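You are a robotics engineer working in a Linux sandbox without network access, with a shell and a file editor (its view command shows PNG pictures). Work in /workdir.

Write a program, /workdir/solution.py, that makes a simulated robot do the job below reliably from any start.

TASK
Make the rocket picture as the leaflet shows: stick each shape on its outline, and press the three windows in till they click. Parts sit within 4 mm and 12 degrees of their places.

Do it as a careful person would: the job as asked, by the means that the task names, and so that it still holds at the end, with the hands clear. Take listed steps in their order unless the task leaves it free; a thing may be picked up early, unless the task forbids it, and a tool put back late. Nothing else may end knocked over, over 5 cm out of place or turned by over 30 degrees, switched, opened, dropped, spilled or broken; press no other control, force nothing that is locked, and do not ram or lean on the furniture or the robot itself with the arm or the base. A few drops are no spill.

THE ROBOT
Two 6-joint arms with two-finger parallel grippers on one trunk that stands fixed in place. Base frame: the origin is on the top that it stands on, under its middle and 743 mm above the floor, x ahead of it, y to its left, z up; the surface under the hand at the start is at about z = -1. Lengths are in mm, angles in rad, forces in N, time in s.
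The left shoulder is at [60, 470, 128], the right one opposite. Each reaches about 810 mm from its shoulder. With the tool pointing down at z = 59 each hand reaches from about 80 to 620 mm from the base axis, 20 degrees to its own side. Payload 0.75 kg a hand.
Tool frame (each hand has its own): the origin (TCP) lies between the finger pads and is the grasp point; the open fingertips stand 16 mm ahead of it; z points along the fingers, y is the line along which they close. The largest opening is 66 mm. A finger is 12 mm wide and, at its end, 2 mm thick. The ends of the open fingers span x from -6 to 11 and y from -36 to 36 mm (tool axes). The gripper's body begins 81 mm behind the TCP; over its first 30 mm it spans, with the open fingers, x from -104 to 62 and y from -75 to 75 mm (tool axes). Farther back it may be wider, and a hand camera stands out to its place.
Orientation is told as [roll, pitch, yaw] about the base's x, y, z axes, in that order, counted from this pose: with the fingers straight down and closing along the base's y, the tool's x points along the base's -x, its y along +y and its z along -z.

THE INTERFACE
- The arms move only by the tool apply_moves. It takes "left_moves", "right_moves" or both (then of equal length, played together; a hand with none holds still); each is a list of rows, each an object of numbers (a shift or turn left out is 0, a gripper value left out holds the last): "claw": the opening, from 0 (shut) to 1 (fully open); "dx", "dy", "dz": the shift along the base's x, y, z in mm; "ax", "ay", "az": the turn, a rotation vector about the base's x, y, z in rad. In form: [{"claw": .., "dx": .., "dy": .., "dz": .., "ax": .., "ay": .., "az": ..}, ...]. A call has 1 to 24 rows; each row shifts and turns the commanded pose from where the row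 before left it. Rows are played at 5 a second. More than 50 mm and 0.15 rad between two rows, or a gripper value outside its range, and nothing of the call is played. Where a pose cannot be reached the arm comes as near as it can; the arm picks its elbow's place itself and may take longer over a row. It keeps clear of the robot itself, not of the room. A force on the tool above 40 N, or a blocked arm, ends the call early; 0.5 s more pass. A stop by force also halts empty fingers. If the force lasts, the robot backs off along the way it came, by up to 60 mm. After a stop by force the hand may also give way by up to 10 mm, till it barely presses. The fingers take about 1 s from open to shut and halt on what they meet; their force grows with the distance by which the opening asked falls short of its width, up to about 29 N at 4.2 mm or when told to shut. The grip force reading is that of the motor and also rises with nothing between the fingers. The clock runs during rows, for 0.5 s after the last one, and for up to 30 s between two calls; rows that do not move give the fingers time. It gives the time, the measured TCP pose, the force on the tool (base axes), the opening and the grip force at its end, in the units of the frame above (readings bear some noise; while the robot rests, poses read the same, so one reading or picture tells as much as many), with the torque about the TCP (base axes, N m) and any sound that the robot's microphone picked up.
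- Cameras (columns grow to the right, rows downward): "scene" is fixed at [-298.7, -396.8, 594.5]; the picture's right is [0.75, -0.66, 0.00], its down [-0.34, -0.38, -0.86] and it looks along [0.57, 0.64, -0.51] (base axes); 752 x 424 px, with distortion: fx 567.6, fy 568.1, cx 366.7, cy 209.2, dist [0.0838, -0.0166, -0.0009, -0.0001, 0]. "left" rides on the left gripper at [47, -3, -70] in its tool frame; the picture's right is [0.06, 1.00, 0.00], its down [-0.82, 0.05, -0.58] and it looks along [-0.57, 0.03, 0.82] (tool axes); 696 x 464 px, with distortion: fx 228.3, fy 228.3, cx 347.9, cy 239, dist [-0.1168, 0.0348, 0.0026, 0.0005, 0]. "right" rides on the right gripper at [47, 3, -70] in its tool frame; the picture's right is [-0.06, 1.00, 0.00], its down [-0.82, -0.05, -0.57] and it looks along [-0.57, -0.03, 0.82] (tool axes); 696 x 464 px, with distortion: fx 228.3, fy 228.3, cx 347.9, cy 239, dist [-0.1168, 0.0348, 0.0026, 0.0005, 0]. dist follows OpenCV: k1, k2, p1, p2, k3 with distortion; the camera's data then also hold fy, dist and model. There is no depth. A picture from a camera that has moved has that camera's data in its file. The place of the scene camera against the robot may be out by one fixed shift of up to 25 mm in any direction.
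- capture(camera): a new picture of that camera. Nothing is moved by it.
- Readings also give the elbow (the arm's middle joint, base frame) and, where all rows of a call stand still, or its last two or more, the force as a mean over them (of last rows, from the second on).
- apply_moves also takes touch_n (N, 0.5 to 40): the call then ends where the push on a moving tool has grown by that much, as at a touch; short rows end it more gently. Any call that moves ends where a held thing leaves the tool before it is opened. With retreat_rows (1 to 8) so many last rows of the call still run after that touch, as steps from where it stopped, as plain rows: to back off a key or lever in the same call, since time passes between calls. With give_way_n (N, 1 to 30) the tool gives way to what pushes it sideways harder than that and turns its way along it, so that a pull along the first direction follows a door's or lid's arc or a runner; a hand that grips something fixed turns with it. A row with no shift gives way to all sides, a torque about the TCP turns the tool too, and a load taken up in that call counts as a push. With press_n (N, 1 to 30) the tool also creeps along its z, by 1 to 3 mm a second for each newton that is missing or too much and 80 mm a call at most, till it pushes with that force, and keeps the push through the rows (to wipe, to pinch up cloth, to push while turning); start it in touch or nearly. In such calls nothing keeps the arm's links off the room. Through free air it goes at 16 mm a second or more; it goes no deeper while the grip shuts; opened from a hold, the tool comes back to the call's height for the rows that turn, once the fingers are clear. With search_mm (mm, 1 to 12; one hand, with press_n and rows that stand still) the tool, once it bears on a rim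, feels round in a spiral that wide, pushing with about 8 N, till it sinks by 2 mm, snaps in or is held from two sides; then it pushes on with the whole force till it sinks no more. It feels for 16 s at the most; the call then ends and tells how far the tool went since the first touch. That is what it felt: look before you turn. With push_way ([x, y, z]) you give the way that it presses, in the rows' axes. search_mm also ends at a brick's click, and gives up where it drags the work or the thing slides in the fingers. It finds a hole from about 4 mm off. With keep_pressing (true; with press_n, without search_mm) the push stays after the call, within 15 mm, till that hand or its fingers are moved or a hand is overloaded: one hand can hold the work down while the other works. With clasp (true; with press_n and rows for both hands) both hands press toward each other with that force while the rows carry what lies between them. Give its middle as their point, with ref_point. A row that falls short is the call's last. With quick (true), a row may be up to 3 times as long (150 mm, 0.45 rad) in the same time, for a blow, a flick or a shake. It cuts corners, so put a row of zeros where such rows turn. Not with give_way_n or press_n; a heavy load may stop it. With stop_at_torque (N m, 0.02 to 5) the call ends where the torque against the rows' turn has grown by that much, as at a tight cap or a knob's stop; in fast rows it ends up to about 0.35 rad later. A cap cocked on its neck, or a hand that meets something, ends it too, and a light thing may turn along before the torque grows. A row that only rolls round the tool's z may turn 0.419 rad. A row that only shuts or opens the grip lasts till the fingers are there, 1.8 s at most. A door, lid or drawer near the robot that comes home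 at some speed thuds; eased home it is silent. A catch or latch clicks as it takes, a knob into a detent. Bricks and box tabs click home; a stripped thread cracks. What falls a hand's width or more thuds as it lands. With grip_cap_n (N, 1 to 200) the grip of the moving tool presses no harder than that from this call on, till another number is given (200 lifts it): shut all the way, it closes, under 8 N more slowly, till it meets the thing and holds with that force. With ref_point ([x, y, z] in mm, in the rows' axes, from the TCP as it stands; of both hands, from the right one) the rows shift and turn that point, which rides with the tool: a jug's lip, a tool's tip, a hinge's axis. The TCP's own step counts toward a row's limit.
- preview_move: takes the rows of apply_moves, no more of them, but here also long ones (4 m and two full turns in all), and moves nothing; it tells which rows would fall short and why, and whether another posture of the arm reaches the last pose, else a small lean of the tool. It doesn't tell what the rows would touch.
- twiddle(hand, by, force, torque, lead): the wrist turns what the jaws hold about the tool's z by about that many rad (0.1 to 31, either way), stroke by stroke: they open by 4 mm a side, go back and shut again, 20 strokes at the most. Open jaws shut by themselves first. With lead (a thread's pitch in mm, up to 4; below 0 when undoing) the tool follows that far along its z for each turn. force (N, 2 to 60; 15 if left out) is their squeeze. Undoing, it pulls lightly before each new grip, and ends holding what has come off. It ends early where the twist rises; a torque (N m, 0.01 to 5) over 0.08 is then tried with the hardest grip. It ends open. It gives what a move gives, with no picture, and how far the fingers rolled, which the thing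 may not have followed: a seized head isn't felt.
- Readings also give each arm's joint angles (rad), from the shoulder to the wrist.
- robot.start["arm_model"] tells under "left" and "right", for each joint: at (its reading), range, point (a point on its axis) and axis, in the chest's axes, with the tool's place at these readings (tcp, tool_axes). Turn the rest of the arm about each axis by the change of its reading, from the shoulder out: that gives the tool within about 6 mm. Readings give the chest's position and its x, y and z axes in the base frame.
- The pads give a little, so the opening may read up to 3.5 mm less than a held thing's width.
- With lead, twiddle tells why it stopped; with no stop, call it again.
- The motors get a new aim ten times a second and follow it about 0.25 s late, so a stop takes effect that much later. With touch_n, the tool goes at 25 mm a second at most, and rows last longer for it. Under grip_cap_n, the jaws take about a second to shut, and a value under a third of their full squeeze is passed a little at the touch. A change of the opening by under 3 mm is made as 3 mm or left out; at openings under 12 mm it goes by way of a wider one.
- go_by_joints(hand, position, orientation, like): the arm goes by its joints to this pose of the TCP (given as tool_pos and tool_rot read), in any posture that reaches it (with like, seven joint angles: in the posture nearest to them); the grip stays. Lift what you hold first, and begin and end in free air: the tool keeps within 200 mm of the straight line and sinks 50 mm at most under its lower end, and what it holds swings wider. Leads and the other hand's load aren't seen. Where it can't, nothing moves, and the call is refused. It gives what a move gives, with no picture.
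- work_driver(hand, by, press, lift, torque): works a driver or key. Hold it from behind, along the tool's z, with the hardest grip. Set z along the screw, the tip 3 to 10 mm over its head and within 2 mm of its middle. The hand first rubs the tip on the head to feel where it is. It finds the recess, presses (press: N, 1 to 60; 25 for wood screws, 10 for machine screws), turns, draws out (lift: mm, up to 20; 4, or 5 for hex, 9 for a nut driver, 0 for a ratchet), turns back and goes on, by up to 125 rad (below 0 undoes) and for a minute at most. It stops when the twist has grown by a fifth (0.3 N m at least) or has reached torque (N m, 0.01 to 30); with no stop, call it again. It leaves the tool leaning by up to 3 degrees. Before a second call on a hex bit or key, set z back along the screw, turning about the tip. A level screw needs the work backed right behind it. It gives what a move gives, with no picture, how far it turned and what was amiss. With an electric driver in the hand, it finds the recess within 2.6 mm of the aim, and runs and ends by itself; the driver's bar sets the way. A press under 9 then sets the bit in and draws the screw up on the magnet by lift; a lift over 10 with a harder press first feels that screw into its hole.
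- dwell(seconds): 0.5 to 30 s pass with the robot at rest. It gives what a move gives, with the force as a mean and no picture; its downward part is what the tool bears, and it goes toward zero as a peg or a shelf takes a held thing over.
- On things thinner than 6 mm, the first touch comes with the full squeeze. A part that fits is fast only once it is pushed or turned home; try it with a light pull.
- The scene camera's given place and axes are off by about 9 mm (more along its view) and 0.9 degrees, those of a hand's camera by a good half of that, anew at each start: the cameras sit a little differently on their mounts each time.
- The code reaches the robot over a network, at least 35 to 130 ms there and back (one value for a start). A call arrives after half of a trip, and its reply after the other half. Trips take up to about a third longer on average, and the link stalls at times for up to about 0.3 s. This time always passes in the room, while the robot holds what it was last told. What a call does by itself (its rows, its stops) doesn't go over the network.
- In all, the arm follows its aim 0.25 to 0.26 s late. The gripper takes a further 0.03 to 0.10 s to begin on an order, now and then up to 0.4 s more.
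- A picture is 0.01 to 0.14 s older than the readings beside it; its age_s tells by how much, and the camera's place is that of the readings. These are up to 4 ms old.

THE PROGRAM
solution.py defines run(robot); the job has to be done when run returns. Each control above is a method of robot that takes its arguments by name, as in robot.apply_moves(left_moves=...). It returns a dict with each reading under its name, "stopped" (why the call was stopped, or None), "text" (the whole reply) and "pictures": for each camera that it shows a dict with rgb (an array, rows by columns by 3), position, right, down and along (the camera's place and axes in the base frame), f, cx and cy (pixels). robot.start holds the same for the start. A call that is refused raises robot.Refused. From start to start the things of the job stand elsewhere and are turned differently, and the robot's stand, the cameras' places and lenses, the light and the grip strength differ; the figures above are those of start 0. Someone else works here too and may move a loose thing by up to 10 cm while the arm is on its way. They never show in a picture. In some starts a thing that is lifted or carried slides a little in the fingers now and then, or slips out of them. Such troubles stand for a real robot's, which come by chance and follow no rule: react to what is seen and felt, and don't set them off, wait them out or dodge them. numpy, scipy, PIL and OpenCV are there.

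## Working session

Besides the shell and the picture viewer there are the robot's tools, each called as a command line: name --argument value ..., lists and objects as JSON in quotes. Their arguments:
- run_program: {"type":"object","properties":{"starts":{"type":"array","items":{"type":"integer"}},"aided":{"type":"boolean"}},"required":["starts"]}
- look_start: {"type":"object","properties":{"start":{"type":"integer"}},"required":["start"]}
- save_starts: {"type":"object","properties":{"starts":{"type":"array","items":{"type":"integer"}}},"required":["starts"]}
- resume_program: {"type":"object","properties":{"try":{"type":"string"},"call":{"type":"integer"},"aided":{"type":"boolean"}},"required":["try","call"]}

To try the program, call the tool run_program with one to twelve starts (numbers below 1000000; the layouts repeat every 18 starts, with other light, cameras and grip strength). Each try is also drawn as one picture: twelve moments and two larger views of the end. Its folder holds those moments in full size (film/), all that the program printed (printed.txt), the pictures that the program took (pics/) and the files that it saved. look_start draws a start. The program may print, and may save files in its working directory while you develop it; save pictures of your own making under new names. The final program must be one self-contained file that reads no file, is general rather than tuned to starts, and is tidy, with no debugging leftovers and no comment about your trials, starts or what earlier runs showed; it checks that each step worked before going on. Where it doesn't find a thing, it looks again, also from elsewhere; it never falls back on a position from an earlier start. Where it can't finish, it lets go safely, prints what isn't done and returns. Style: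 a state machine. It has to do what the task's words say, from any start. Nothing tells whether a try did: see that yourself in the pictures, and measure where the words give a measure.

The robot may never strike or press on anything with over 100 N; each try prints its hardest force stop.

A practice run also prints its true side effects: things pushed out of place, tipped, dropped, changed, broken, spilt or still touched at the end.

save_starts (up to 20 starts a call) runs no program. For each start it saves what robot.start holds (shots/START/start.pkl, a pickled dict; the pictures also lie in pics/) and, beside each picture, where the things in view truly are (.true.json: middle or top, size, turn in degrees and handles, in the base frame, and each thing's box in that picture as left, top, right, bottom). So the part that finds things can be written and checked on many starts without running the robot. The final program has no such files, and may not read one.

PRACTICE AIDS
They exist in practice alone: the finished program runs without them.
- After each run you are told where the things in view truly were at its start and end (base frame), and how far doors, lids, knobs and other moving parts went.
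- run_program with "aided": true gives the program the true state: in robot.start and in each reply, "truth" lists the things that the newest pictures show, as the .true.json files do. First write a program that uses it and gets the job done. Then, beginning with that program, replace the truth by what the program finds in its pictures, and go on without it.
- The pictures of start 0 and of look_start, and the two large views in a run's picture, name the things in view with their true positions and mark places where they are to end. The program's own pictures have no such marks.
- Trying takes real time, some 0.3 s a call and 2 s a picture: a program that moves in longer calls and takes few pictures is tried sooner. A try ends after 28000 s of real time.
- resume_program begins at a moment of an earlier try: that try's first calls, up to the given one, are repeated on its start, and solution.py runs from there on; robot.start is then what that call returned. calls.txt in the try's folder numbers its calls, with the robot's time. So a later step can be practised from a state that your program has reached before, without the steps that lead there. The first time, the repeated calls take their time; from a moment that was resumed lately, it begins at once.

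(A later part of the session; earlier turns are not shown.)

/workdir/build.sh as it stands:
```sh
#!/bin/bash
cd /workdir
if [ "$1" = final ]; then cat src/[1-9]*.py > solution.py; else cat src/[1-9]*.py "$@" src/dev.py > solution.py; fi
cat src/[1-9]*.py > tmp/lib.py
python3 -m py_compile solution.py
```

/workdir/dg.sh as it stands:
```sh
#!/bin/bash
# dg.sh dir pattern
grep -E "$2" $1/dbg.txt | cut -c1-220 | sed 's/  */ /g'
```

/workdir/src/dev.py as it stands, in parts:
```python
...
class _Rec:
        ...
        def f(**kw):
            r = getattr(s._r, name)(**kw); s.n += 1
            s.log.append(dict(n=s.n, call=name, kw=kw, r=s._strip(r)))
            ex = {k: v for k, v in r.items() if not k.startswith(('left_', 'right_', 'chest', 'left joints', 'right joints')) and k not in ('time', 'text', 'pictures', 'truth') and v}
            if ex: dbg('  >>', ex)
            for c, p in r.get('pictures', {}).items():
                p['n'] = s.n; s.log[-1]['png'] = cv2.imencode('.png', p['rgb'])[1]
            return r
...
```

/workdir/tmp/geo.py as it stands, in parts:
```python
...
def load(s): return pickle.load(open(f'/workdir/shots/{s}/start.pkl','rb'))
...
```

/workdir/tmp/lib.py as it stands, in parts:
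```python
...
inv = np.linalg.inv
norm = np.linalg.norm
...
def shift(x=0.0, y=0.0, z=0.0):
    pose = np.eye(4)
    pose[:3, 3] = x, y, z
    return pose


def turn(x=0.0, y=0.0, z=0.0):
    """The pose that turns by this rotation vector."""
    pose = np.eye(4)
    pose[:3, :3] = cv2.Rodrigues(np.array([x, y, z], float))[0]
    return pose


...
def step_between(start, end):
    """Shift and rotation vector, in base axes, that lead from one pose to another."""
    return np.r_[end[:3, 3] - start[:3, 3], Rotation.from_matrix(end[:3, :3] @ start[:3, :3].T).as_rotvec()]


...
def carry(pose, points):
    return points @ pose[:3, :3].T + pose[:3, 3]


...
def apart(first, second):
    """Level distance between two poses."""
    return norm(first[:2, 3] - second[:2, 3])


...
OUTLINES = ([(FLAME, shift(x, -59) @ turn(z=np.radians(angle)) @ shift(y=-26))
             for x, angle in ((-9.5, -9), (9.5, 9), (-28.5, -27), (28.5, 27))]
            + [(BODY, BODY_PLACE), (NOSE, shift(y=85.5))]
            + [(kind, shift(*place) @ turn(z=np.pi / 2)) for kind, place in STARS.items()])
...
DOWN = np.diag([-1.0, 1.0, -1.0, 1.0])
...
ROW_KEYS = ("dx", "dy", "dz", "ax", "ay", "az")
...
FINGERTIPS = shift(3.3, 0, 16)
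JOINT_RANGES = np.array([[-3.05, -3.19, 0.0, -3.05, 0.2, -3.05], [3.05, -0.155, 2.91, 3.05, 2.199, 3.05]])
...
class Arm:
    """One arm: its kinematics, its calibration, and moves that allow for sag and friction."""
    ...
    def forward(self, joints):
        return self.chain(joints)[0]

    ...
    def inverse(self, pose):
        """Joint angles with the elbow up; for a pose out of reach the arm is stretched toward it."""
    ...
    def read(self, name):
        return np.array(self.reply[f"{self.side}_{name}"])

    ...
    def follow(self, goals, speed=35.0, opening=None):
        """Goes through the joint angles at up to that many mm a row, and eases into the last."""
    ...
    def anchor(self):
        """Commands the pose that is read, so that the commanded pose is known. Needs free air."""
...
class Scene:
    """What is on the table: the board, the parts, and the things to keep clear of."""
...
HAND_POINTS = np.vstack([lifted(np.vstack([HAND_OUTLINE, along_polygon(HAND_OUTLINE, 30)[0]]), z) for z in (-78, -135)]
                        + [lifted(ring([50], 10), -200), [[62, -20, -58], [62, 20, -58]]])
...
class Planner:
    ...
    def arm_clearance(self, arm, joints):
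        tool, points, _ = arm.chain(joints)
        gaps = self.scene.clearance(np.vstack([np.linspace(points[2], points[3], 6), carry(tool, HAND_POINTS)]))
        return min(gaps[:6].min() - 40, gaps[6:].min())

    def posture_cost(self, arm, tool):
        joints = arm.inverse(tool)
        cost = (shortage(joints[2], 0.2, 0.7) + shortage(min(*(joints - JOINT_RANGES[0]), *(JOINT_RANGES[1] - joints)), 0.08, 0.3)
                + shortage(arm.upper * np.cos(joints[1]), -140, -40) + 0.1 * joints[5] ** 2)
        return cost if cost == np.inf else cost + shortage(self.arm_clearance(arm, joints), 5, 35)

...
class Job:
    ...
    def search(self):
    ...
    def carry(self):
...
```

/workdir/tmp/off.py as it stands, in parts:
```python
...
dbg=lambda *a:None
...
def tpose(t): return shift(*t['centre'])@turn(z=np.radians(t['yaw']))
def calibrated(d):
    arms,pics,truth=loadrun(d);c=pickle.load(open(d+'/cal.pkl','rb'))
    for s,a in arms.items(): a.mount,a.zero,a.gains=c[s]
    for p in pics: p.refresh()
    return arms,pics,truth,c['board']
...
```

```bash
cd /workdir/tmp && cat > q21.py <<'E'
from off import *
import re
o=pickle.load(open('/workdir/runs/020_start26/prev.pkl','rb'))
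arms,pics,truth,board=calibrated('/workdir/runs/019_start26');A=list(arms.values())
sc=Scene(board,pics[:14],A);pl=Planner(sc,A);a=A[0];a.zero=np.zeros(6)
from collections import defaultdict
D=defaultdict(list);R=set()
for x,y,yaw,pitch,t in o:
    g = shift(x, y, -12) @ turn(z=yaw) @ turn(y=pitch) @ DOWN @ inv(FINGERTIPS)
    m=re.search(r'\(row (\d+): ([^;]*);',t)
    c=pl.posture_cost(a,g)
    if m:R.add(m[2])
    D[x,y].append(f"{(m[1]+('b' if 'body' in m[2] else 'j')) if m else 'ok'}/{c:.0f}")
for k,v in D.items():print(k,' | '.join(' '.join(v[i:i+3]) for i in range(0,21,3)))
print(R);print([t for *_,t in o if 'short' not in t][0])
E
timeout 200 python3 q21.py
```

```text
(228, 473) ok/0 ok/0 16b/inf | 16b/1 ok/0 9b/inf | 18b/1 ok/0 10b/inf | 14b/2 14b/2 14b/3 | 14b/2 17b/3 12b/3 | 16b/9 9b/inf ok/1 | 14b/10 7b/inf ok/2
(200, 470) 22b/10 ok/0 9b/inf | 2b/inf 3b/0 1b/inf | 3b/inf 6b/0 2b/inf | 1b/inf 1b/inf 1b/inf | 1b/inf 1b/inf 1b/inf | 3b/inf 2b/inf 6b/inf | 2b/inf 1b/inf 2b/inf
(255, 470) ok/0 ok/0 17b/inf | ok/0 ok/0 20b/8 | ok/0 ok/0 22b/8 | ok/0 ok/0 ok/1 | ok/0 ok/0 ok/1 | ok/1 16b/inf ok/1 | ok/1 16b/inf ok/1
(215, 400) ok/1 ok/0 14b/inf | 12b/4 ok/0 8b/6 | ok/1 ok/0 13b/inf | 10b/6 7b/9 ok/1 | 12b/4 ok/0 8b/9 | ok/inf 5b/inf ok/inf | 11b/6 7b/8 ok/1
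(200, 350) ok/0 ok/0 12b/inf | 23b/0 23b/0 23b/1 | ok/0 ok/0 16b/inf | ok/1 10b/inf ok/1 | ok/0 ok/0 12b/inf | 2j/inf 6b/inf 1j/inf | 23b/0 22b/0 24b/1
(215, 540) 24b/1 ok/0 13b/inf | ok/1 ok/0 12b/inf | 11b/4 ok/0 7b/6 | 10b/4 ok/0 7b/9 | 9b/6 6b/9 17b/1 | 9b/6 6b/8 ok/1 | 24b/inf 7b/inf ok/inf
(140, 320) 14b/4 ok/0 10b/inf | 13b/5 8b/5 ok/1 | ok/0 ok/0 14b/inf | ok/inf 9b/inf ok/7 | ok/0 ok/0 16b/inf | 1j/inf 1j/inf 1j/inf | 15b/4 ok/0 10b/4
(100, 300) 23b/2 ok/0 15b/2 | 22b/4 12b/inf ok/1 | ok/0 ok/0 13b/inf | ok/inf 4b/inf ok/inf | ok/0 ok/0 15b/inf | 1j/inf 1j/inf 1j/3 | 22b/2 ok/0 13b/inf
(90, 100) ok/2 ok/0 ok/inf | ok/2 ok/0 ok/inf | ok/2 ok/3 ok/2 | ok/inf ok/10 21j/inf | ok/8 ok/inf ok/8 | 1j/2 1j/3 1j/3 | 24b/inf 1b/inf ok/1
(120, 0) ok/7 ok/0 15b/inf | ok/7 ok/0 21b/inf | ok/6 ok/0 21b/inf | ok/inf ok/12 ok/inf | ok/8 ok/8 ok/10 | 1j/inf 1j/inf 1j/4 | ok/inf 19b/inf ok/4
(140, -40) ok/2 1j/0 ok/inf | ok/2 ok/0 ok/inf | ok/2 1j/8 ok/inf | ok/inf ok/9 1j/inf | ok/2 1j/inf ok/7 | 1j/inf 1j/inf 1j/4 | ok/2 ok/inf ok/0
{"the arm would meet the robot's body", 'joint 5 at its end (1 is at the shoulder)', 'the arm would meet the other arm', 'joint 6 at its end (1 is at the shoulder)'}
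every row is in reach
```

```bash
cd /workdir && cat > tmp/e21.py <<'E'

LIMIT = 900
def run(robot):
    import time, pickle
    a = Arm(robot, 'left'); b = Arm(robot, 'right'); out = []
    b.follow([b.inverse(b.home)])
    a.follow([a.inverse(shift(330, 250, 170) @ DOWN)], opening=30); a.anchor()
    t0 = time.time(); rng = np.random.default_rng(0)
    for k in range(100000):
        if time.time() - t0 > 330: break
        if k % 3: r, an = rng.uniform(130, 230), rng.uniform(-1.8, 0.6); x, y = 60 + r * np.cos(an), 470 + r * np.sin(an)
        else: r, an = rng.uniform(65, 140), rng.uniform(-0.6, 1.7); x, y = r * np.cos(an), r * np.sin(an)
        yaw, pitch = rng.uniform(-np.pi, np.pi), rng.choice([0, 0, 0.2, -0.2, 0.4, -0.4, 0.6, -0.6])
        g = shift(x, y, -12) @ turn(z=yaw) @ turn(y=pitch) @ DOWN @ inv(FINGERTIPS)
        top = shift(z=80) @ g
        q = a.inverse(g); q1 = a.inverse(top); q0 = a.inverse(a.aim)
        if min(*(q - JOINT_RANGES[0]), *(JOINT_RANGES[1] - q), *(q1 - JOINT_RANGES[0]), *(JOINT_RANGES[1] - q1)) < 0.08: continue
        P = [a.forward(q0 + (q1 - q0) * s) for s in np.linspace(0, 1, 5)]
        rows = [dict(zip(ROW_KEYS, map(float, step_between(u, v)))) for u, v in zip(P, P[1:])] + [dict(dz=-4.0)] * 20
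        try: r = robot.preview_move(left_moves=rows)
        except robot.Refused as e: r = dict(text='REF ' + str(e))
        out.append((x, y, yaw, pitch, r['text']))
    pickle.dump(out, open('prev.pkl', 'wb'))
    print(len(out))
E
./build.sh tmp/e21.py
```

```text
(no output)
```

run_program --starts '[26]' --aided true

```text
start 26: the program ran to its end; ended at 203 s after 2114 calls; force stops 0; side effects: none; picture: runs/021_start26/film.png
truly, at the start (base frame, mm): picture board middle [301.0, 129.0, -6.0], turned -86.0 degrees; rocket body middle [257.0, 271.0, -3.0], turned -84.0 degrees; nose cone middle [366.0, -73.0, -3.0], turned -91.0 degrees; flame shape middle [303.0, 371.0, -3.0], turned -114.0 degrees; flame shape middle [228.0, 473.0, -4.0], turned 174.0 degrees; flame shape middle [49.0, 156.0, -4.0], turned -84.0 degrees; flame shape middle [263.0, -92.0, -3.0], turned 55.0 degrees; star shape middle [270.0, -226.0, -4.0], turned 101.0 degrees; star shape middle [190.0, 354.0, -3.0], turned 92.0 degrees; star shape middle [143.0, -68.0, -4.0], turned -139.0 degrees; star shape middle [369.0, 301.0, -3.0], turned -68.0 degrees; window disc middle [234.0, -147.0, -1.0], turned 175.0 degrees; window disc middle [360.0, -141.0, -1.0], turned -60.0 degrees; window disc middle [123.0, 273.0, -3.0], turned -109.0 degrees; leaflet middle [573.0, 148.0, 123.0], turned -83.0 degrees; letter tile middle [321.0, -274.0, 18.0], turned -86.0 degrees
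truly, at the end (base frame, mm): picture board middle [301.0, 129.0, -6.0], turned -86.0 degrees; rocket body middle [257.0, 271.0, -3.0], turned -84.0 degrees; nose cone middle [366.0, -73.0, -3.0], turned -91.0 degrees; flame shape middle [303.0, 371.0, -3.0], turned -114.0 degrees; flame shape middle [228.0, 473.0, -4.0], turned 174.0 degrees; flame shape middle [49.0, 156.0, -4.0], turned -84.0 degrees; flame shape middle [263.0, -92.0, -3.0], turned 55.0 degrees; star shape middle [270.0, -226.0, -4.0], turned 101.0 degrees; star shape middle [190.0, 354.0, -3.0], turned 92.0 degrees; star shape middle [143.0, -68.0, -4.0], turned -139.0 degrees; star shape middle [369.0, 301.0, -3.0], turned -68.0 degrees; window disc middle [234.0, -147.0, -1.0], turned 175.0 degrees; window disc middle [360.0, -141.0, -1.0], turned -60.0 degrees; window disc middle [123.0, 273.0, -3.0], turned -109.0 degrees; letter tile middle [331.0, -398.0, 18.0], turned -86.0 degrees; letter tile middle [246.0, -404.0, 18.0], turned -86.0 degrees
2110
JUDGE 0/13 r150.7/2!! n209.7/5!! f224.9/1!! f309.8/73!! f167.4/29!! f179.8/114!! s283.3/29!! s193.3/34!! s187.2/19!! s100.3/18!! w276.4/5!! w273.5/5!! w208.0/3!!
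```

```bash
cd /workdir/tmp && cat > q22.py <<'E'
from off import *
import re
o=pickle.load(open('/workdir/runs/021_start26/prev.pkl','rb'))
arms,pics,truth,board=calibrated('/workdir/runs/019_start26');A=list(arms.values())
sc=Scene(board,pics[:14],A);pl=Planner(sc,A);a=A[0];a.zero=np.zeros(6)
S=[]
for x,y,yaw,pitch,t in o:
    g = shift(x, y, -12) @ turn(z=yaw) @ turn(y=pitch) @ DOWN @ inv(FINGERTIPS)
    m=re.search(r'\(row (\d+): ([^;]*);',t)
    if m and 'body' not in m[2]: continue
    S.append((g,int(m[1]) if m else 99,pl.posture_cost(a,g),pl.arm_clearance(a,a.inverse(g)),y>200))
pickle.dump(S,open('S22.pkl','wb'))
for base in (True,False):
    print('base' if base else 'mast')
    T=[s for s in S if s[4]==base]
    for lo,hi in((-99,5),(5,10),(10,15),(15,20),(20,25),(25,30),(30,35),(35,40),(40,50),(50,200)):
        U=[s for s in T if lo<=s[3]<hi];F=[s for s in U if s[2]<np.inf]
        print(lo,hi,len(U),sum(s[1]<99 for s in U),'finite',len(F),sum(s[1]<99 for s in F), 'route-blocked',sum(s[1]<5 for s in F))
E
timeout 200 python3 q22.py
```

```text
base
-99 5 423 393 finite 0 0 route-blocked 0
5 10 65 55 finite 65 55 route-blocked 1
10 15 74 64 finite 74 64 route-blocked 1
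15 20 64 43 finite 64 43 route-blocked 0
20 25 71 41 finite 71 41 route-blocked 0
25 30 70 33 finite 70 33 route-blocked 0
30 35 72 17 finite 72 17 route-blocked 0
35 40 79 6 finite 79 6 route-blocked 0
40 50 150 3 finite 150 3 route-blocked 0
50 200 331 0 finite 331 0 route-blocked 0
mast
-99 5 466 326 finite 0 0 route-blocked 0
5 10 58 2 finite 58 2 route-blocked 1
10 15 41 0 finite 41 0 route-blocked 0
15 20 37 0 finite 37 0 route-blocked 0
20 25 47 0 finite 47 0 route-blocked 0
25 30 17 0 finite 17 0 route-blocked 0
30 35 17 0 finite 17 0 route-blocked 0
35 40 8 0 finite 8 0 route-blocked 0
40 50 10 0 finite 10 0 route-blocked 0
50 200 10 0 finite 10 0 route-blocked 0
```

```bash
cd /workdir/tmp && cat > q23.py <<'E'
from off import *
from scipy.optimize import differential_evolution
S=[s for s in pickle.load(open('S22.pkl','rb')) if s[4]]
P=np.array([carry(s[0],HAND_POINTS) for s in S])-[60,470,-9];bad=np.array([s[1]<99 for s in S])
def ev(c):
    th=np.percentile(c[bad],99.5);return ((c<=th)&~bad).sum(),th
def cyl(p):return np.maximum(np.hypot(P[...,0]-p[2],P[...,1])-p[0],P[...,2]-p[1]).min(1)
def box(p):return np.max([P[...,0]-p[0],abs(P[...,1])-p[2],P[...,2]-p[1]],0).min(1)
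def rbox(p):return norm(np.maximum([P[...,0]-p[0],abs(P[...,1])-p[2],P[...,2]-p[1]],0),axis=0).min(1)
print((~bad).sum(),ev(cyl([72,120,0])))
for f,b in((cyl,[(90,91),(60,300),(-30,30)]),(box,[(90,91),(60,300),(50,130)]),(rbox,[(0,91),(40,200),(0,100)])):
    r=differential_evolution(lambda p:ev(f(p))[0],b,maxiter=25,seed=0,polish=False);print(f.__name__,r.x,ev(f(r.x)))
E
timeout 400 python3 q23.py
```

```text
744 (np.int64(203), np.float64(38.15154583665782))
cyl [90.52 83.18  7.79] (np.int64(146), np.float64(15.775725942194521))
box [90.55 89.68 88.18] (np.int64(236), np.float64(13.685955894774523))
rbox [23.13 63.24 17.96] (np.int64(142), np.float64(87.45124358242977))
```

```bash
cd /workdir/tmp && cat > q24.py <<'E'
from off import *
S=[s for s in pickle.load(open('S22.pkl','rb')) if s[4]]
bad=np.array([s[1]<99 for s in S])
G=np.array([s[0] for s in S]);G[:,:3,3]-=[60,470,0]
Tt=np.array([shift(-60,-470,80-4*(s[1]-5))@s[0] for s in S if 6<s[1]<99])
def clr(p,G):
    # box corners in the tool frame against a capsule at the shoulder
    pts=np.array([[p[0],p[1],p[2]],[p[0],-p[1],p[2]],[p[3],p[4],p[5]],[p[3],-p[4],p[5]],[p[6],p[7],p[8]],[p[6],-p[7],p[8]]])
    W=np.einsum('nij,kj->nki',G[:,:3,:3],pts)+G[:,None,:3,3]
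    W[...,2]=np.maximum(W[...,2]-p[9],0)
    return (norm(W,axis=2)-np.repeat(p[10:13],2)).min(1)
best=None;rng=np.random.default_rng(0)
for k in range(12):
    p0=np.array([47,10,-70,0,50,-100,-70,10,-100,70,110,110,110.])+rng.normal(0,12,13)
    r=least_squares(lambda p:np.r_[clr(p,Tt),np.minimum(clr(p,G[~bad]),0),np.maximum(clr(p,G[bad]),0)],p0,loss='soft_l1',f_scale=2)
    if best is None or r.cost<best.cost:best=r
p=best.x;c=clr(p,G);print(p,best.cost,np.percentile(c[bad],[90,97,99,100]),np.percentile(c[~bad],[0,1,3,10]))
for i in np.argsort(-c*bad)[:8]:print(G[i][:3,3],G[i][:3,0],G[i][:3,2],S[i][1:4],c[i])
E
timeout 400 python3 q24.py
```

```text
[  -1.67   21.19  -93.7    -0.65   17.46  -20.19  -50.38   -0.   -146.72   14.27  180.03  147.24  186.11] 4672.776117999341 [-1.44  5.65  8.87 14.71] [-13.96  -6.56  -3.58   4.01]
[163.42  58.26   4.  ] [-0.95 -0.31  0.  ] [ 0.  0. -1.] (24, np.float64(5.443674797063456e-05), np.float64(35.255437104773236)) 14.710003220099964
[160.23  64.86   4.  ] [-0.93 -0.38  0.  ] [ 0.  0. -1.] (24, np.float64(0.00019887875390906302), np.float64(34.866257487888916)) 14.556002249050636
[ -23.2  -169.39    4.  ] [0.21 0.98 0.  ] [ 0.  0. -1.] (24, np.float64(0.12196052112934257), np.float64(31.69494419654328)) 11.44133283220907
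[ 156.64 -104.36    4.34] [-0.8   0.56 -0.2 ] [ 0.16 -0.11 -0.98] (22, np.float64(1.392120475435698), np.float64(23.883049657442665)) 10.687396774191285
[176.79 -44.59   4.02] [-0.03 -0.92 -0.39] [ 0.01  0.39 -0.92] (24, np.float64(0.6096376061625236), np.float64(35.80002207963172)) 9.766177750474242
[ 123.86 -134.35    4.34] [ 0.91  0.36 -0.2 ] [-0.19 -0.07 -0.98] (24, np.float64(0.5695336822376683), np.float64(33.153009471068614)) 9.57327885351475
[ 160.2  -153.64    3.03] [ 0.41 -0.89  0.2 ] [ 0.08 -0.18 -0.98] (23, np.float64(4.014157958999238), np.float64(17.580138668625175)) 8.910195934978333
[167.65   3.24   4.  ] [-1.    0.04  0.  ] [ 0.  0. -1.] (24, np.float64(0.5165082297143214), np.float64(28.184306276242488)) 8.832503621729359
```

```bash
cd /workdir && grep -H 'out of reach' runs/01[3-9]*/dbg.txt | grep -v 019_start26 | cut -c1-260; grep -h '>>' runs/01[3-9]*/dbg.txt | sed 's/^\[[0-9]*\] *//; s/[0-9.]\+/N/g' | sort | uniq -c | sort -rn | cut -c1-250 | head -20; ./dg.sh runs/019_start30 '.' | tail -62
```

```text
     36 >> {'heard': 'snap'}
     12 >> {'left hand out of reach, approached as far as the arm can': "row N (row N: the arm would meet the robot's body; short by N mm and N rad)"}
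      1 >> {'stopped': 'stopped in row N (right hand): the held thing left the tool; the commanded pose is now the measured one', 'stopped in row N (right hand)': 'the held thing left the tool; the commanded pose is now the measured one'}
      1 >> {'stopped': 'stopped in row N (left hand): the held thing left the tool; the commanded pose is now the measured one', 'stopped in row N (left hand)': 'the held thing left the tool; the commanded pose is now the measured one'}
[387] CARRY blue star
[389] travel [ 0.53 0.24 2.05 0.05 0.05 -0.12]
[390] held [ 0.22 0.15 0.52 -0.11 -0.01 -3.47] 49 1.0 31.2
[390] board [-0.47 -1.31 -0.85 -0.49 -0.14 0.28] 104 0.9
[390] STICK blue star
[391] descend [-0.42 -1.14 -2.69]
[391] line [ 0.42 -2.39]
[392] line [ 0.98 -1.4 ]
[393] line [-0.43 -0.09]
[394] lower 2.5 2 [-1.58 2.13 1.69] [-1.06 0.62 -3.36]
[395] lower 0 4 [-0.06 0.14 3.86] [-0. -0. -0.1]
[396] lower 0 10 [-0.98 0.84 10.46] [-0.11 0.09 -0.7 ]
[396] landed [-0.46 0.37 -1.64]
[397] lower 0 0 [-0.25 0.48 -0.64] [ 0.11 -0.13 1.36]
[399] CHECK blue star
[401] board [-0.52 -0.62 0.17 -0.42 -0.14 -0.15] 153 0.89
[401] placed [ 0.21 -0.17 -0. ] 0.5 38 0.76 0.0
[401] TICK_OFF blue star
[401] CHOOSE blue star
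[402] plans [(1.1, True)]
[402] INSPECT gold star
[404] travel [-0.94 0.46 -0.55 0.19 0.07 -0.01]
[405] seen gold star [-3.66 1.22 0.91 -0.39 0.08 0.78] 0.82
[406] travel [-0.85 -0.76 -0.44 -0.04 0.06 0. ]
[407] seen gold star [ 0.45 3.3 1.33 -0.37 -0.24 -0.2 ] 0.87
[407] crossing [-0.32 1.69 3.84] 0.3 0.8
[407] PICK gold star
[408] descend [ 0.04 -2.42 0.2 ]
[409] descend [-0.64 -0.77 0.04]
[410] grip 30.8 20.3 0.2
[411] CARRY gold star
[412] travel [ 0.25 1.58 -0.88 0.02 0.2 0.17]
[413] held [ 0.42 -0.32 -0.47 0.05 0.17 -2.32] 45 1.0 30.8
[413] board [-0.24 1.54 0.83 -0.01 0.05 0.23] 40 0.87
[413] STICK gold star
[414] descend [-0.75 0.19 -0.7 ]
[414] line [ 0.15 -0.66]
[415] lower 5.2 2 [-1.07 1.01 1.88] [-2.8 1.14 -7.64]
[416] lower 0 4 [-0.66 0.3 4.29] [ 0.21 -0.25 -0.08]
[417] lower 0 10 [-1.17 1.22 11.51] [-0.01 -0.01 -0.3 ]
[417] landed [-1.85 0.69 -2.82]
[418] lower 0 0 [ 0.57 -0.8 1.4 ] [0.06 0.13 0.34]
[420] CHECK gold star
[422] board [ 0.17 -0.63 -0.32 -0.01 0.01 0.06] 41 0.93
[422] placed [-2.59 1.18 -0.03] 0.2 67 0.97 0.0
[422] TICK_OFF gold star
[422] CHOOSE gold star
[422] REVIEW None
[423] travel [ 0.85 -0.93 -0.04 -0.09 0.2 0.08]
[424] board [-0.91 -0.77 0.5 -0.05 0.01 -0.19] 147 0.97
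[424] placed [-2.23 1.45 -0.01] 1.1 48 1.0 0.0
[424] placed [ 0.24 -0.7 0. ] 0.4 41 0.82 0.0
[424] placed [ 0.41 -0.31 -0. ] 0.4 50 1.0 0.0
[424] placed [-0.99 0.12 0. ] 0.7 42 0.84 0.0
[424] placed [-0.02 3.06 0.01] 0.4 45 0.7 0.0
[424] placed [-0.24 -1.47 0.01] 0.5 39 0.74 0.0
[424] placed [ 0.06 -2.59 0.01] 1.4 42 0.79 0.0
[424] placed [-2.29 -0.25 0.86] 2.1 53 1.0 0.23
[424] placed [ 0.18 -0.77 0.01] 1.1 49 0.92 0.0
[424] WITHDRAW flame
[425] travel [ 0.84 0.77 -1.47 0.01 0.24 0.01]
[425] real 727 cpu 39
```

```bash
cd /workdir/tmp && cat > q25.py <<'E'
from off import *
import re,os
rows={}
for d in sorted(glob.glob('/workdir/runs/01[5-9]*')):
    if not os.path.exists(d+'/end.pkl'): continue
    T=pickle.load(open(d+'/end.pkl','rb'));B=tpose([t for t in T if 'board' in t['name']][0])
    txt=open(d+'/dbg.txt').read().split('\n')
    own=[];last=None
    for l in txt:
        m=re.search(r'placed \[(.*?)\]',l)
        if m:last=np.array(m[1].split(),float)
        if 'TICK_OFF' in l: own.append((l.split('TICK_OFF ')[1],last))
    if len(own)!=13: continue
    own=[o for o in own if o[0]!='window'];s=d[-11:]
    for k,((kind,pl),(n,e)) in enumerate(zip(OUTLINES,own)):
        R=[inv(B)@tpose(t)@shift(y={'s': -1.81, 'n': -7.75}.get(t['name'][0], 0)) for t in T if t['name'][0] in 'snfr']
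        r=min(R,key=lambda r:apart(r,pl));j=(r-pl)[:2,3];e=(pl[:3,:3]@e)[:2]
        if norm(j)<10: rows.setdefault((k,n),[]).append(np.r_[j,e,j-e])
    print(s)
for k,v in rows.items(): v=np.array(v);print(k,len(v),'judge',v[:,:2].mean(0),v[:,:2].std(0),'own',v[:,2:4].mean(0),v[:,2:4].std(0),'diff',v[:,4:].mean(0),v[:,4:].std(0),'max',norm(v[:,4:],axis=1).max().round(1))
print(np.array(rows[9,'gold star']))
E
timeout 400 python3 q25.py
```

```text
017_start20
017_start21
017_start22
017_start23
017_start24
019_start25
019_start27
019_start28
019_start29
019_start30
(0, 'flame') 10 judge [0.22 0.31] [0.94 0.82] own [-0.06 -0.24] [0.62 0.62] diff [0.28 0.55] [0.48 0.68] max 1.6
(1, 'flame') 10 judge [ 0.28 -0.5 ] [0.86 0.98] own [ 0.36 -0.56] [0.82 0.72] diff [-0.08  0.06] [0.6  0.73] max 1.4
(2, 'flame') 10 judge [ 0.74 -0.04] [0.87 1.37] own [ 0.39 -0.17] [0.89 1.02] diff [0.35 0.12] [0.85 1.01] max 2.1
(3, 'flame') 10 judge [0.4  0.13] [1.17 1.05] own [ 0.26 -0.28] [0.8  0.73] diff [0.14 0.41] [0.86 0.74] max 2.3
(4, 'body') 10 judge [ 0.06 -0.75] [0.88 0.6 ] own [ 0.28 -0.23] [0.71 0.38] diff [-0.21 -0.52] [0.49 0.36] max 1.3
(5, 'nose') 10 judge [0.51 0.88] [0.79 1.57] own [0.8  0.59] [0.8  1.24] diff [-0.29  0.29] [0.38 0.54] max 1.2
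(6, 'pink star') 10 judge [0.17 0.18] [1.24 0.85] own [ 0.25 -0.38] [1.02 0.74] diff [-0.08  0.56] [0.52 0.63] max 1.5
(7, 'green star') 10 judge [-0.45 -0.25] [1.44 0.8 ] own [-0.13 -0.45] [1.09 0.73] diff [-0.32  0.2 ] [0.51 0.96] max 1.8
(8, 'blue star') 10 judge [-0.26  0.18] [0.81 0.7 ] own [-0.08 -0.12] [0.84 0.73] diff [-0.19  0.3 ] [0.35 0.56] max 1.3
(9, 'gold star') 10 judge [-0.37 -1.15] [1.03 1.4 ] own [ 0.24 -0.99] [0.6  1.04] diff [-0.62 -0.16] [0.64 0.92] max 2.2
[[-0.39 -2.    0.59 -1.3  -0.98 -0.7 ]
 [-1.59 -0.74  0.31  0.37 -1.9  -1.11]
 [ 0.46 -1.79  0.65 -2.33 -0.19  0.54]
 [ 1.11 -0.8   0.79 -1.65  0.32  0.85]
 [-0.96 -0.97 -0.14  0.22 -0.82 -1.19]
 [ 0.23  0.09  0.13 -0.82  0.1   0.91]
 [-0.31 -2.05  0.47 -1.74 -0.78 -0.31]
 [ 0.64  0.8   1.    0.25 -0.36  0.55]
 [-0.45  0.26 -0.21 -0.33 -0.24  0.59]
 [-2.49 -4.33 -1.18 -2.59 -1.31 -1.74]]
```

```bash
cd /workdir && for d in runs/01[6-9]*; do echo -n "$(basename $d): "; awk '/CHECK window/{f=1} f&&/placed/{sub(/.*placed */,""); gsub(/  */," "); printf "%s | ", $0; f=0}' $d/dbg.txt; echo; done; for d in runs/01[7-9]*; do echo -n "$(basename $d): "; awk '/STICK nose/{f=1} f&&/landed|placed/{sub(/^[^ ]* */,""); gsub(/  */," "); printf "%s | ", $0} /placed/{f=0}' $d/dbg.txt; echo; done
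```

```text
016_start18: [ 0.19 -1.02 0.02] 0.0 55 0.89 0.0 | [-0.37 -0.74 -0.02] 0.0 51 0.82 0.0 | [ 0.45 -0.6 -0.03] 0.0 58 0.88 0.0 | 
016_start19: [ 0.28 -0.45 -0.01] 0.0 44 0.71 0.0 | [ 0.07 0.07 -0.01] 0.0 46 0.74 0.0 | [ 0.45 -0.31 0. ] 0.0 62 0.97 0.0 | 
017_start20: [ 0.1 -0.44 -0. ] 0.0 52 0.84 0.0 | [-0.06 0.43 0.01] 0.0 48 0.79 0.0 | [ 0.24 -0.39 0.03] 0.0 55 0.86 0.0 | 
017_start21: [ 0.57 -0.02 -0.02] 0.0 53 0.87 0.0 | [ 0.41 -0.17 -0.01] 0.0 49 0.79 0.0 | [ 0.3 -0.15 -0.01] 0.0 59 0.89 0.0 | 
017_start22: [ 0.53 -0.38 -0.01] 0.0 49 0.79 0.0 | [-0.17 -0.09 0.01] 0.0 53 0.85 0.0 | [ 0.08 -0.21 -0.03] 0.0 61 0.92 0.0 | 
017_start23: [ 0.51 -0.29 -0.01] 0.0 54 0.9 0.0 | [ 0.13 -0.95 0.01] 0.0 60 0.91 0.0 | [ 0.38 -0.65 0.01] 0.0 59 0.89 0.0 | 
017_start24: [ 0.07 -0.55 0. ] 0.0 48 0.77 0.0 | [ 0.44 -0.52 0.01] 0.0 50 0.81 0.0 | [-0.07 -0.44 0.02] 0.0 59 0.89 0.0 | 
017_start25: 
018_start21: 
018_start23: 
019_start25: [-1.63 -0.98 0. ] 0.0 43 0.72 0.0 | [ 0.48 -0.63 -0.02] 0.0 44 0.92 0.0 | [-1.11 -1.01 -0. ] 0.0 50 0.83 0.0 | [-0.6 -0.34 -0.04] 0.0 48 1.0 0.0 | 
019_start26: 
019_start27: [-0.01 -1.02 -0. ] 0.0 56 0.9 0.0 | [ 0.5 -0.52 -0. ] 0.0 61 0.92 0.0 | [ 0.51 -0.52 -0.04] 0.0 57 0.85 0.0 | 
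019_start28: [ 0.44 0.46 -0. ] 0.0 54 0.87 0.0 | [-0.75 1.28 -0.01] 0.0 52 0.79 0.0 | [-0.33 0.2 0.02] 0.0 59 0.89 0.0 | 
019_start29: [-0.47 -0.81 0.04] 0.0 47 0.76 0.0 | [-0.15 -0.29 -0.01] 0.0 54 0.87 0.0 | [ 0.06 -0.11 0.03] 0.0 58 0.91 0.0 | 
019_start30: [ 0.86 -0.56 -0.03] 0.0 60 0.91 0.0 | [ 0.44 -0.7 -0. ] 0.0 59 0.89 0.0 | [ 0.36 0.08 -0.01] 0.0 39 0.72 0.0 | 
017_start20: landed [-0.44 0.02 -0.78] | placed [-1.58 3.19 0.09] 0.5 76 1.0 0.0 | landed [ 0.21 0.27 -1.17] | placed [ 1.86 0.39 -0.06] 0.1 76 0.75 0.0 | 
017_start21: landed [ 0.93 0.2 -0.95] | placed [ 1.29 -0.54 -0.09] 0.0 76 0.88 0.0 | 
017_start22: landed [-0.51 -0.73 -1.39] | placed [0.92 2.22 0.06] 0.1 76 0.75 0.0 | 
017_start23: landed [ 0.68 -0.25 -0.92] | placed [ 1.18 1.01 -0.06] 0.2 76 0.75 0.0 | 
017_start24: landed [ 0.04 -0.01 -1.27] | placed [-0.18 -0.89 -0.06] 0.1 76 0.75 0.0 | 
017_start25: 
018_start21: 
018_start23: 
019_start25: landed [ 0.33 0.41 -3.35] | placed [ 1.61 -1.35 -0.1 ] 0.1 75 0.83 0.0 | 
019_start26: 
019_start27: landed [ 0.62 -0. -1.76] | placed [ 0.65 0.39 -0.08] 0.1 75 0.75 0.0 | 
019_start28: landed [-0.5 -1.13 -1.52] | placed [-0.97 2. -0.17] 0.0 74 0.99 0.0 | 
019_start29: landed [ 0.54 0.87 -0.82] | placed [0.67 2.4 0.1 ] 0.3 75 1.0 0.0 | 
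019_start30: landed [-0.05 0.88 -1.6 ] | placed [ 0.96 0.29 -0.08] 0.2 75 0.75 0.0 | 
```

```bash
cd /workdir && ./dg.sh runs/019_start25 '.' | awk '/INSERT window/{f=1} /INSPECT nose/{f=0} f' | grep -E 'INSERT|PRESS|CHECK|placed|lower|>>|TICK|landed|grip|!!' | head -80
```

```text
[159] INSERT window
[169] lower 7.6 2 [ 0.63 -0.59 1.07] [-0.7 0.72 -7.53]
[170] lower 0 4 [-0.15 1.14 3.16] [-0.89 1.62 -2.32]
[171] lower 0 4 [-1.98 2.33 3.59] [ 0.1 -0.1 -0.1]
[171] landed [-0.12 1.24 -2.37]
[173] lower 0 0 [-0.93 0.58 -0.58] [-0.24 0.26 0.09]
[175] CHECK window
[177] placed [-1.63 -0.98 0. ] 0.0 43 0.72 0.0
[177] PRESS window
[181] lower 7.0 2 [-1.75 3.64 3.64] [-0.92 0.21 -7.22]
[182] lower 0 4 [-0.78 1.3 6.95] [ 0.33 -0.45 -0.09]
[183] lower 0 12 [-1.01 1.9 14.86] [ 0.1 -0.1 -0.2]
[184] >> {'heard': 'snap'}
[184] lower 0 18 [ 0.15 -0.15 19.54] [-0.03 0.38 -0.82]
[185] lower 0 0 [ 1.57 -2.26 3.13] [ 0.04 -0.5 0.02]
[186] TICK_OFF window
[195] grip 22.6 18.7 0.2
[198] INSERT window
[205] lower 3.2 2 [-2.02 -3.66 3.08] [-0.22 0.01 -1.1 ]
[206] lower 0 4 [0.57 1.39 4.48] [0. 0. 0.]
[206] landed [-0.29 -0.25 2.08]
[208] lower 0 0 [-0.94 -1.2 -0.55] [-0.43 -0.57 0.49]
[210] CHECK window
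[212] placed [ 0.48 -0.63 -0.02] 0.0 44 0.92 0.0
[212] PRESS window
[218] lower 5.8 2 [-1.21 1.88 5.87] [ 0.49 1.52 -3.33]
[219] lower 0 4 [-0.82 0.77 6.85] [-0.04 0.05 -0.11]
[220] lower 0 12 [-0.41 1.39 14.54] [ 0.12 -0.02 -0.1 ]
[221] lower 0 18 [-2.16 3.15 20.58] [ 0.08 -0.07 -0. ]
[222] lower 0 24 [-0.51 1.56 27.43] [ 0.12 -0.02 -0.1 ]
[223] lower 0 30 [-0.76 1.61 32.97] [ 0.12 -0.12 -0.1 ]
[224] lower 0 0 [ 1.75 -2.67 2.03] [-1.34 0.3 -2. ]
[233] grip 22.9 19.0 0.0
[236] INSERT window
[244] lower 4.5 2 [-0.16 0.78 1.1 ] [-0.38 1.67 -4.44]
[245] lower 0 4 [-0.82 1.07 3.63] [-0.2 0.1 -0.8]
[246] lower 0 4 [-1.96 2.37 4.81] [ 0. 0.1 -0.1]
[246] landed [-0.27 1.15 -0.83]
[248] lower 0 0 [ 0.16 -0.54 1.02] [-0.26 -0.26 0.1 ]
[250] CHECK window
[252] placed [-1.11 -1.01 -0. ] 0.0 50 0.83 0.0
[252] PRESS window
[255] lower 4.6 2 [ 0.18 -0.08 1.35] [ 0.21 0.9 -3.83]
[256] lower 0 4 [-1.36 2.2 3.44] [-0.71 0.89 -0.91]
[257] lower 0 4 [-0.73 0.92 5.54] [ 0.35 -0.86 0.21]
[258] >> {'heard': 'snap'}
[258] lower 0 12 [-1.9 2.31 14.48] [-0.15 0.46 -1.31]
[259] lower 0 0 [ 2.23 -3.21 2.59] [ 0.05 -0.25 0.01]
[260] TICK_OFF window
[268] grip 22.9 18.8 0.4
[272] INSERT window
[277] lower 5.7 2 [ 0.11 -0.64 1.26] [-0.45 0.16 -6.92]
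[278] lower 0 4 [-0.06 1. 3.52] [-0.22 0.11 -0.1 ]
[278] landed [-0.27 -0.4 -1.29]
[280] lower 0 0 [-0.34 1.06 -0.72] [-0.65 1.19 0.3 ]
[282] CHECK window
[284] placed [-0.6 -0.34 -0.04] 0.0 48 1.0 0.0
[284] PRESS window
[287] lower 4.9 2 [-1.41 2.12 4.15] [-0.75 2.2 -4.63]
[288] lower 0 4 [-2.13 2.58 3.73] [ 0. 0.1 -0. ]
[289] >> {'heard': 'snap'}
[289] lower 0 12 [-1.65 1.76 11.98] [ 0.36 -0.25 -1.21]
[290] lower 0 0 [-0.16 0.51 2.93] [-0.11 -0.21 0. ]
[291] TICK_OFF window
```

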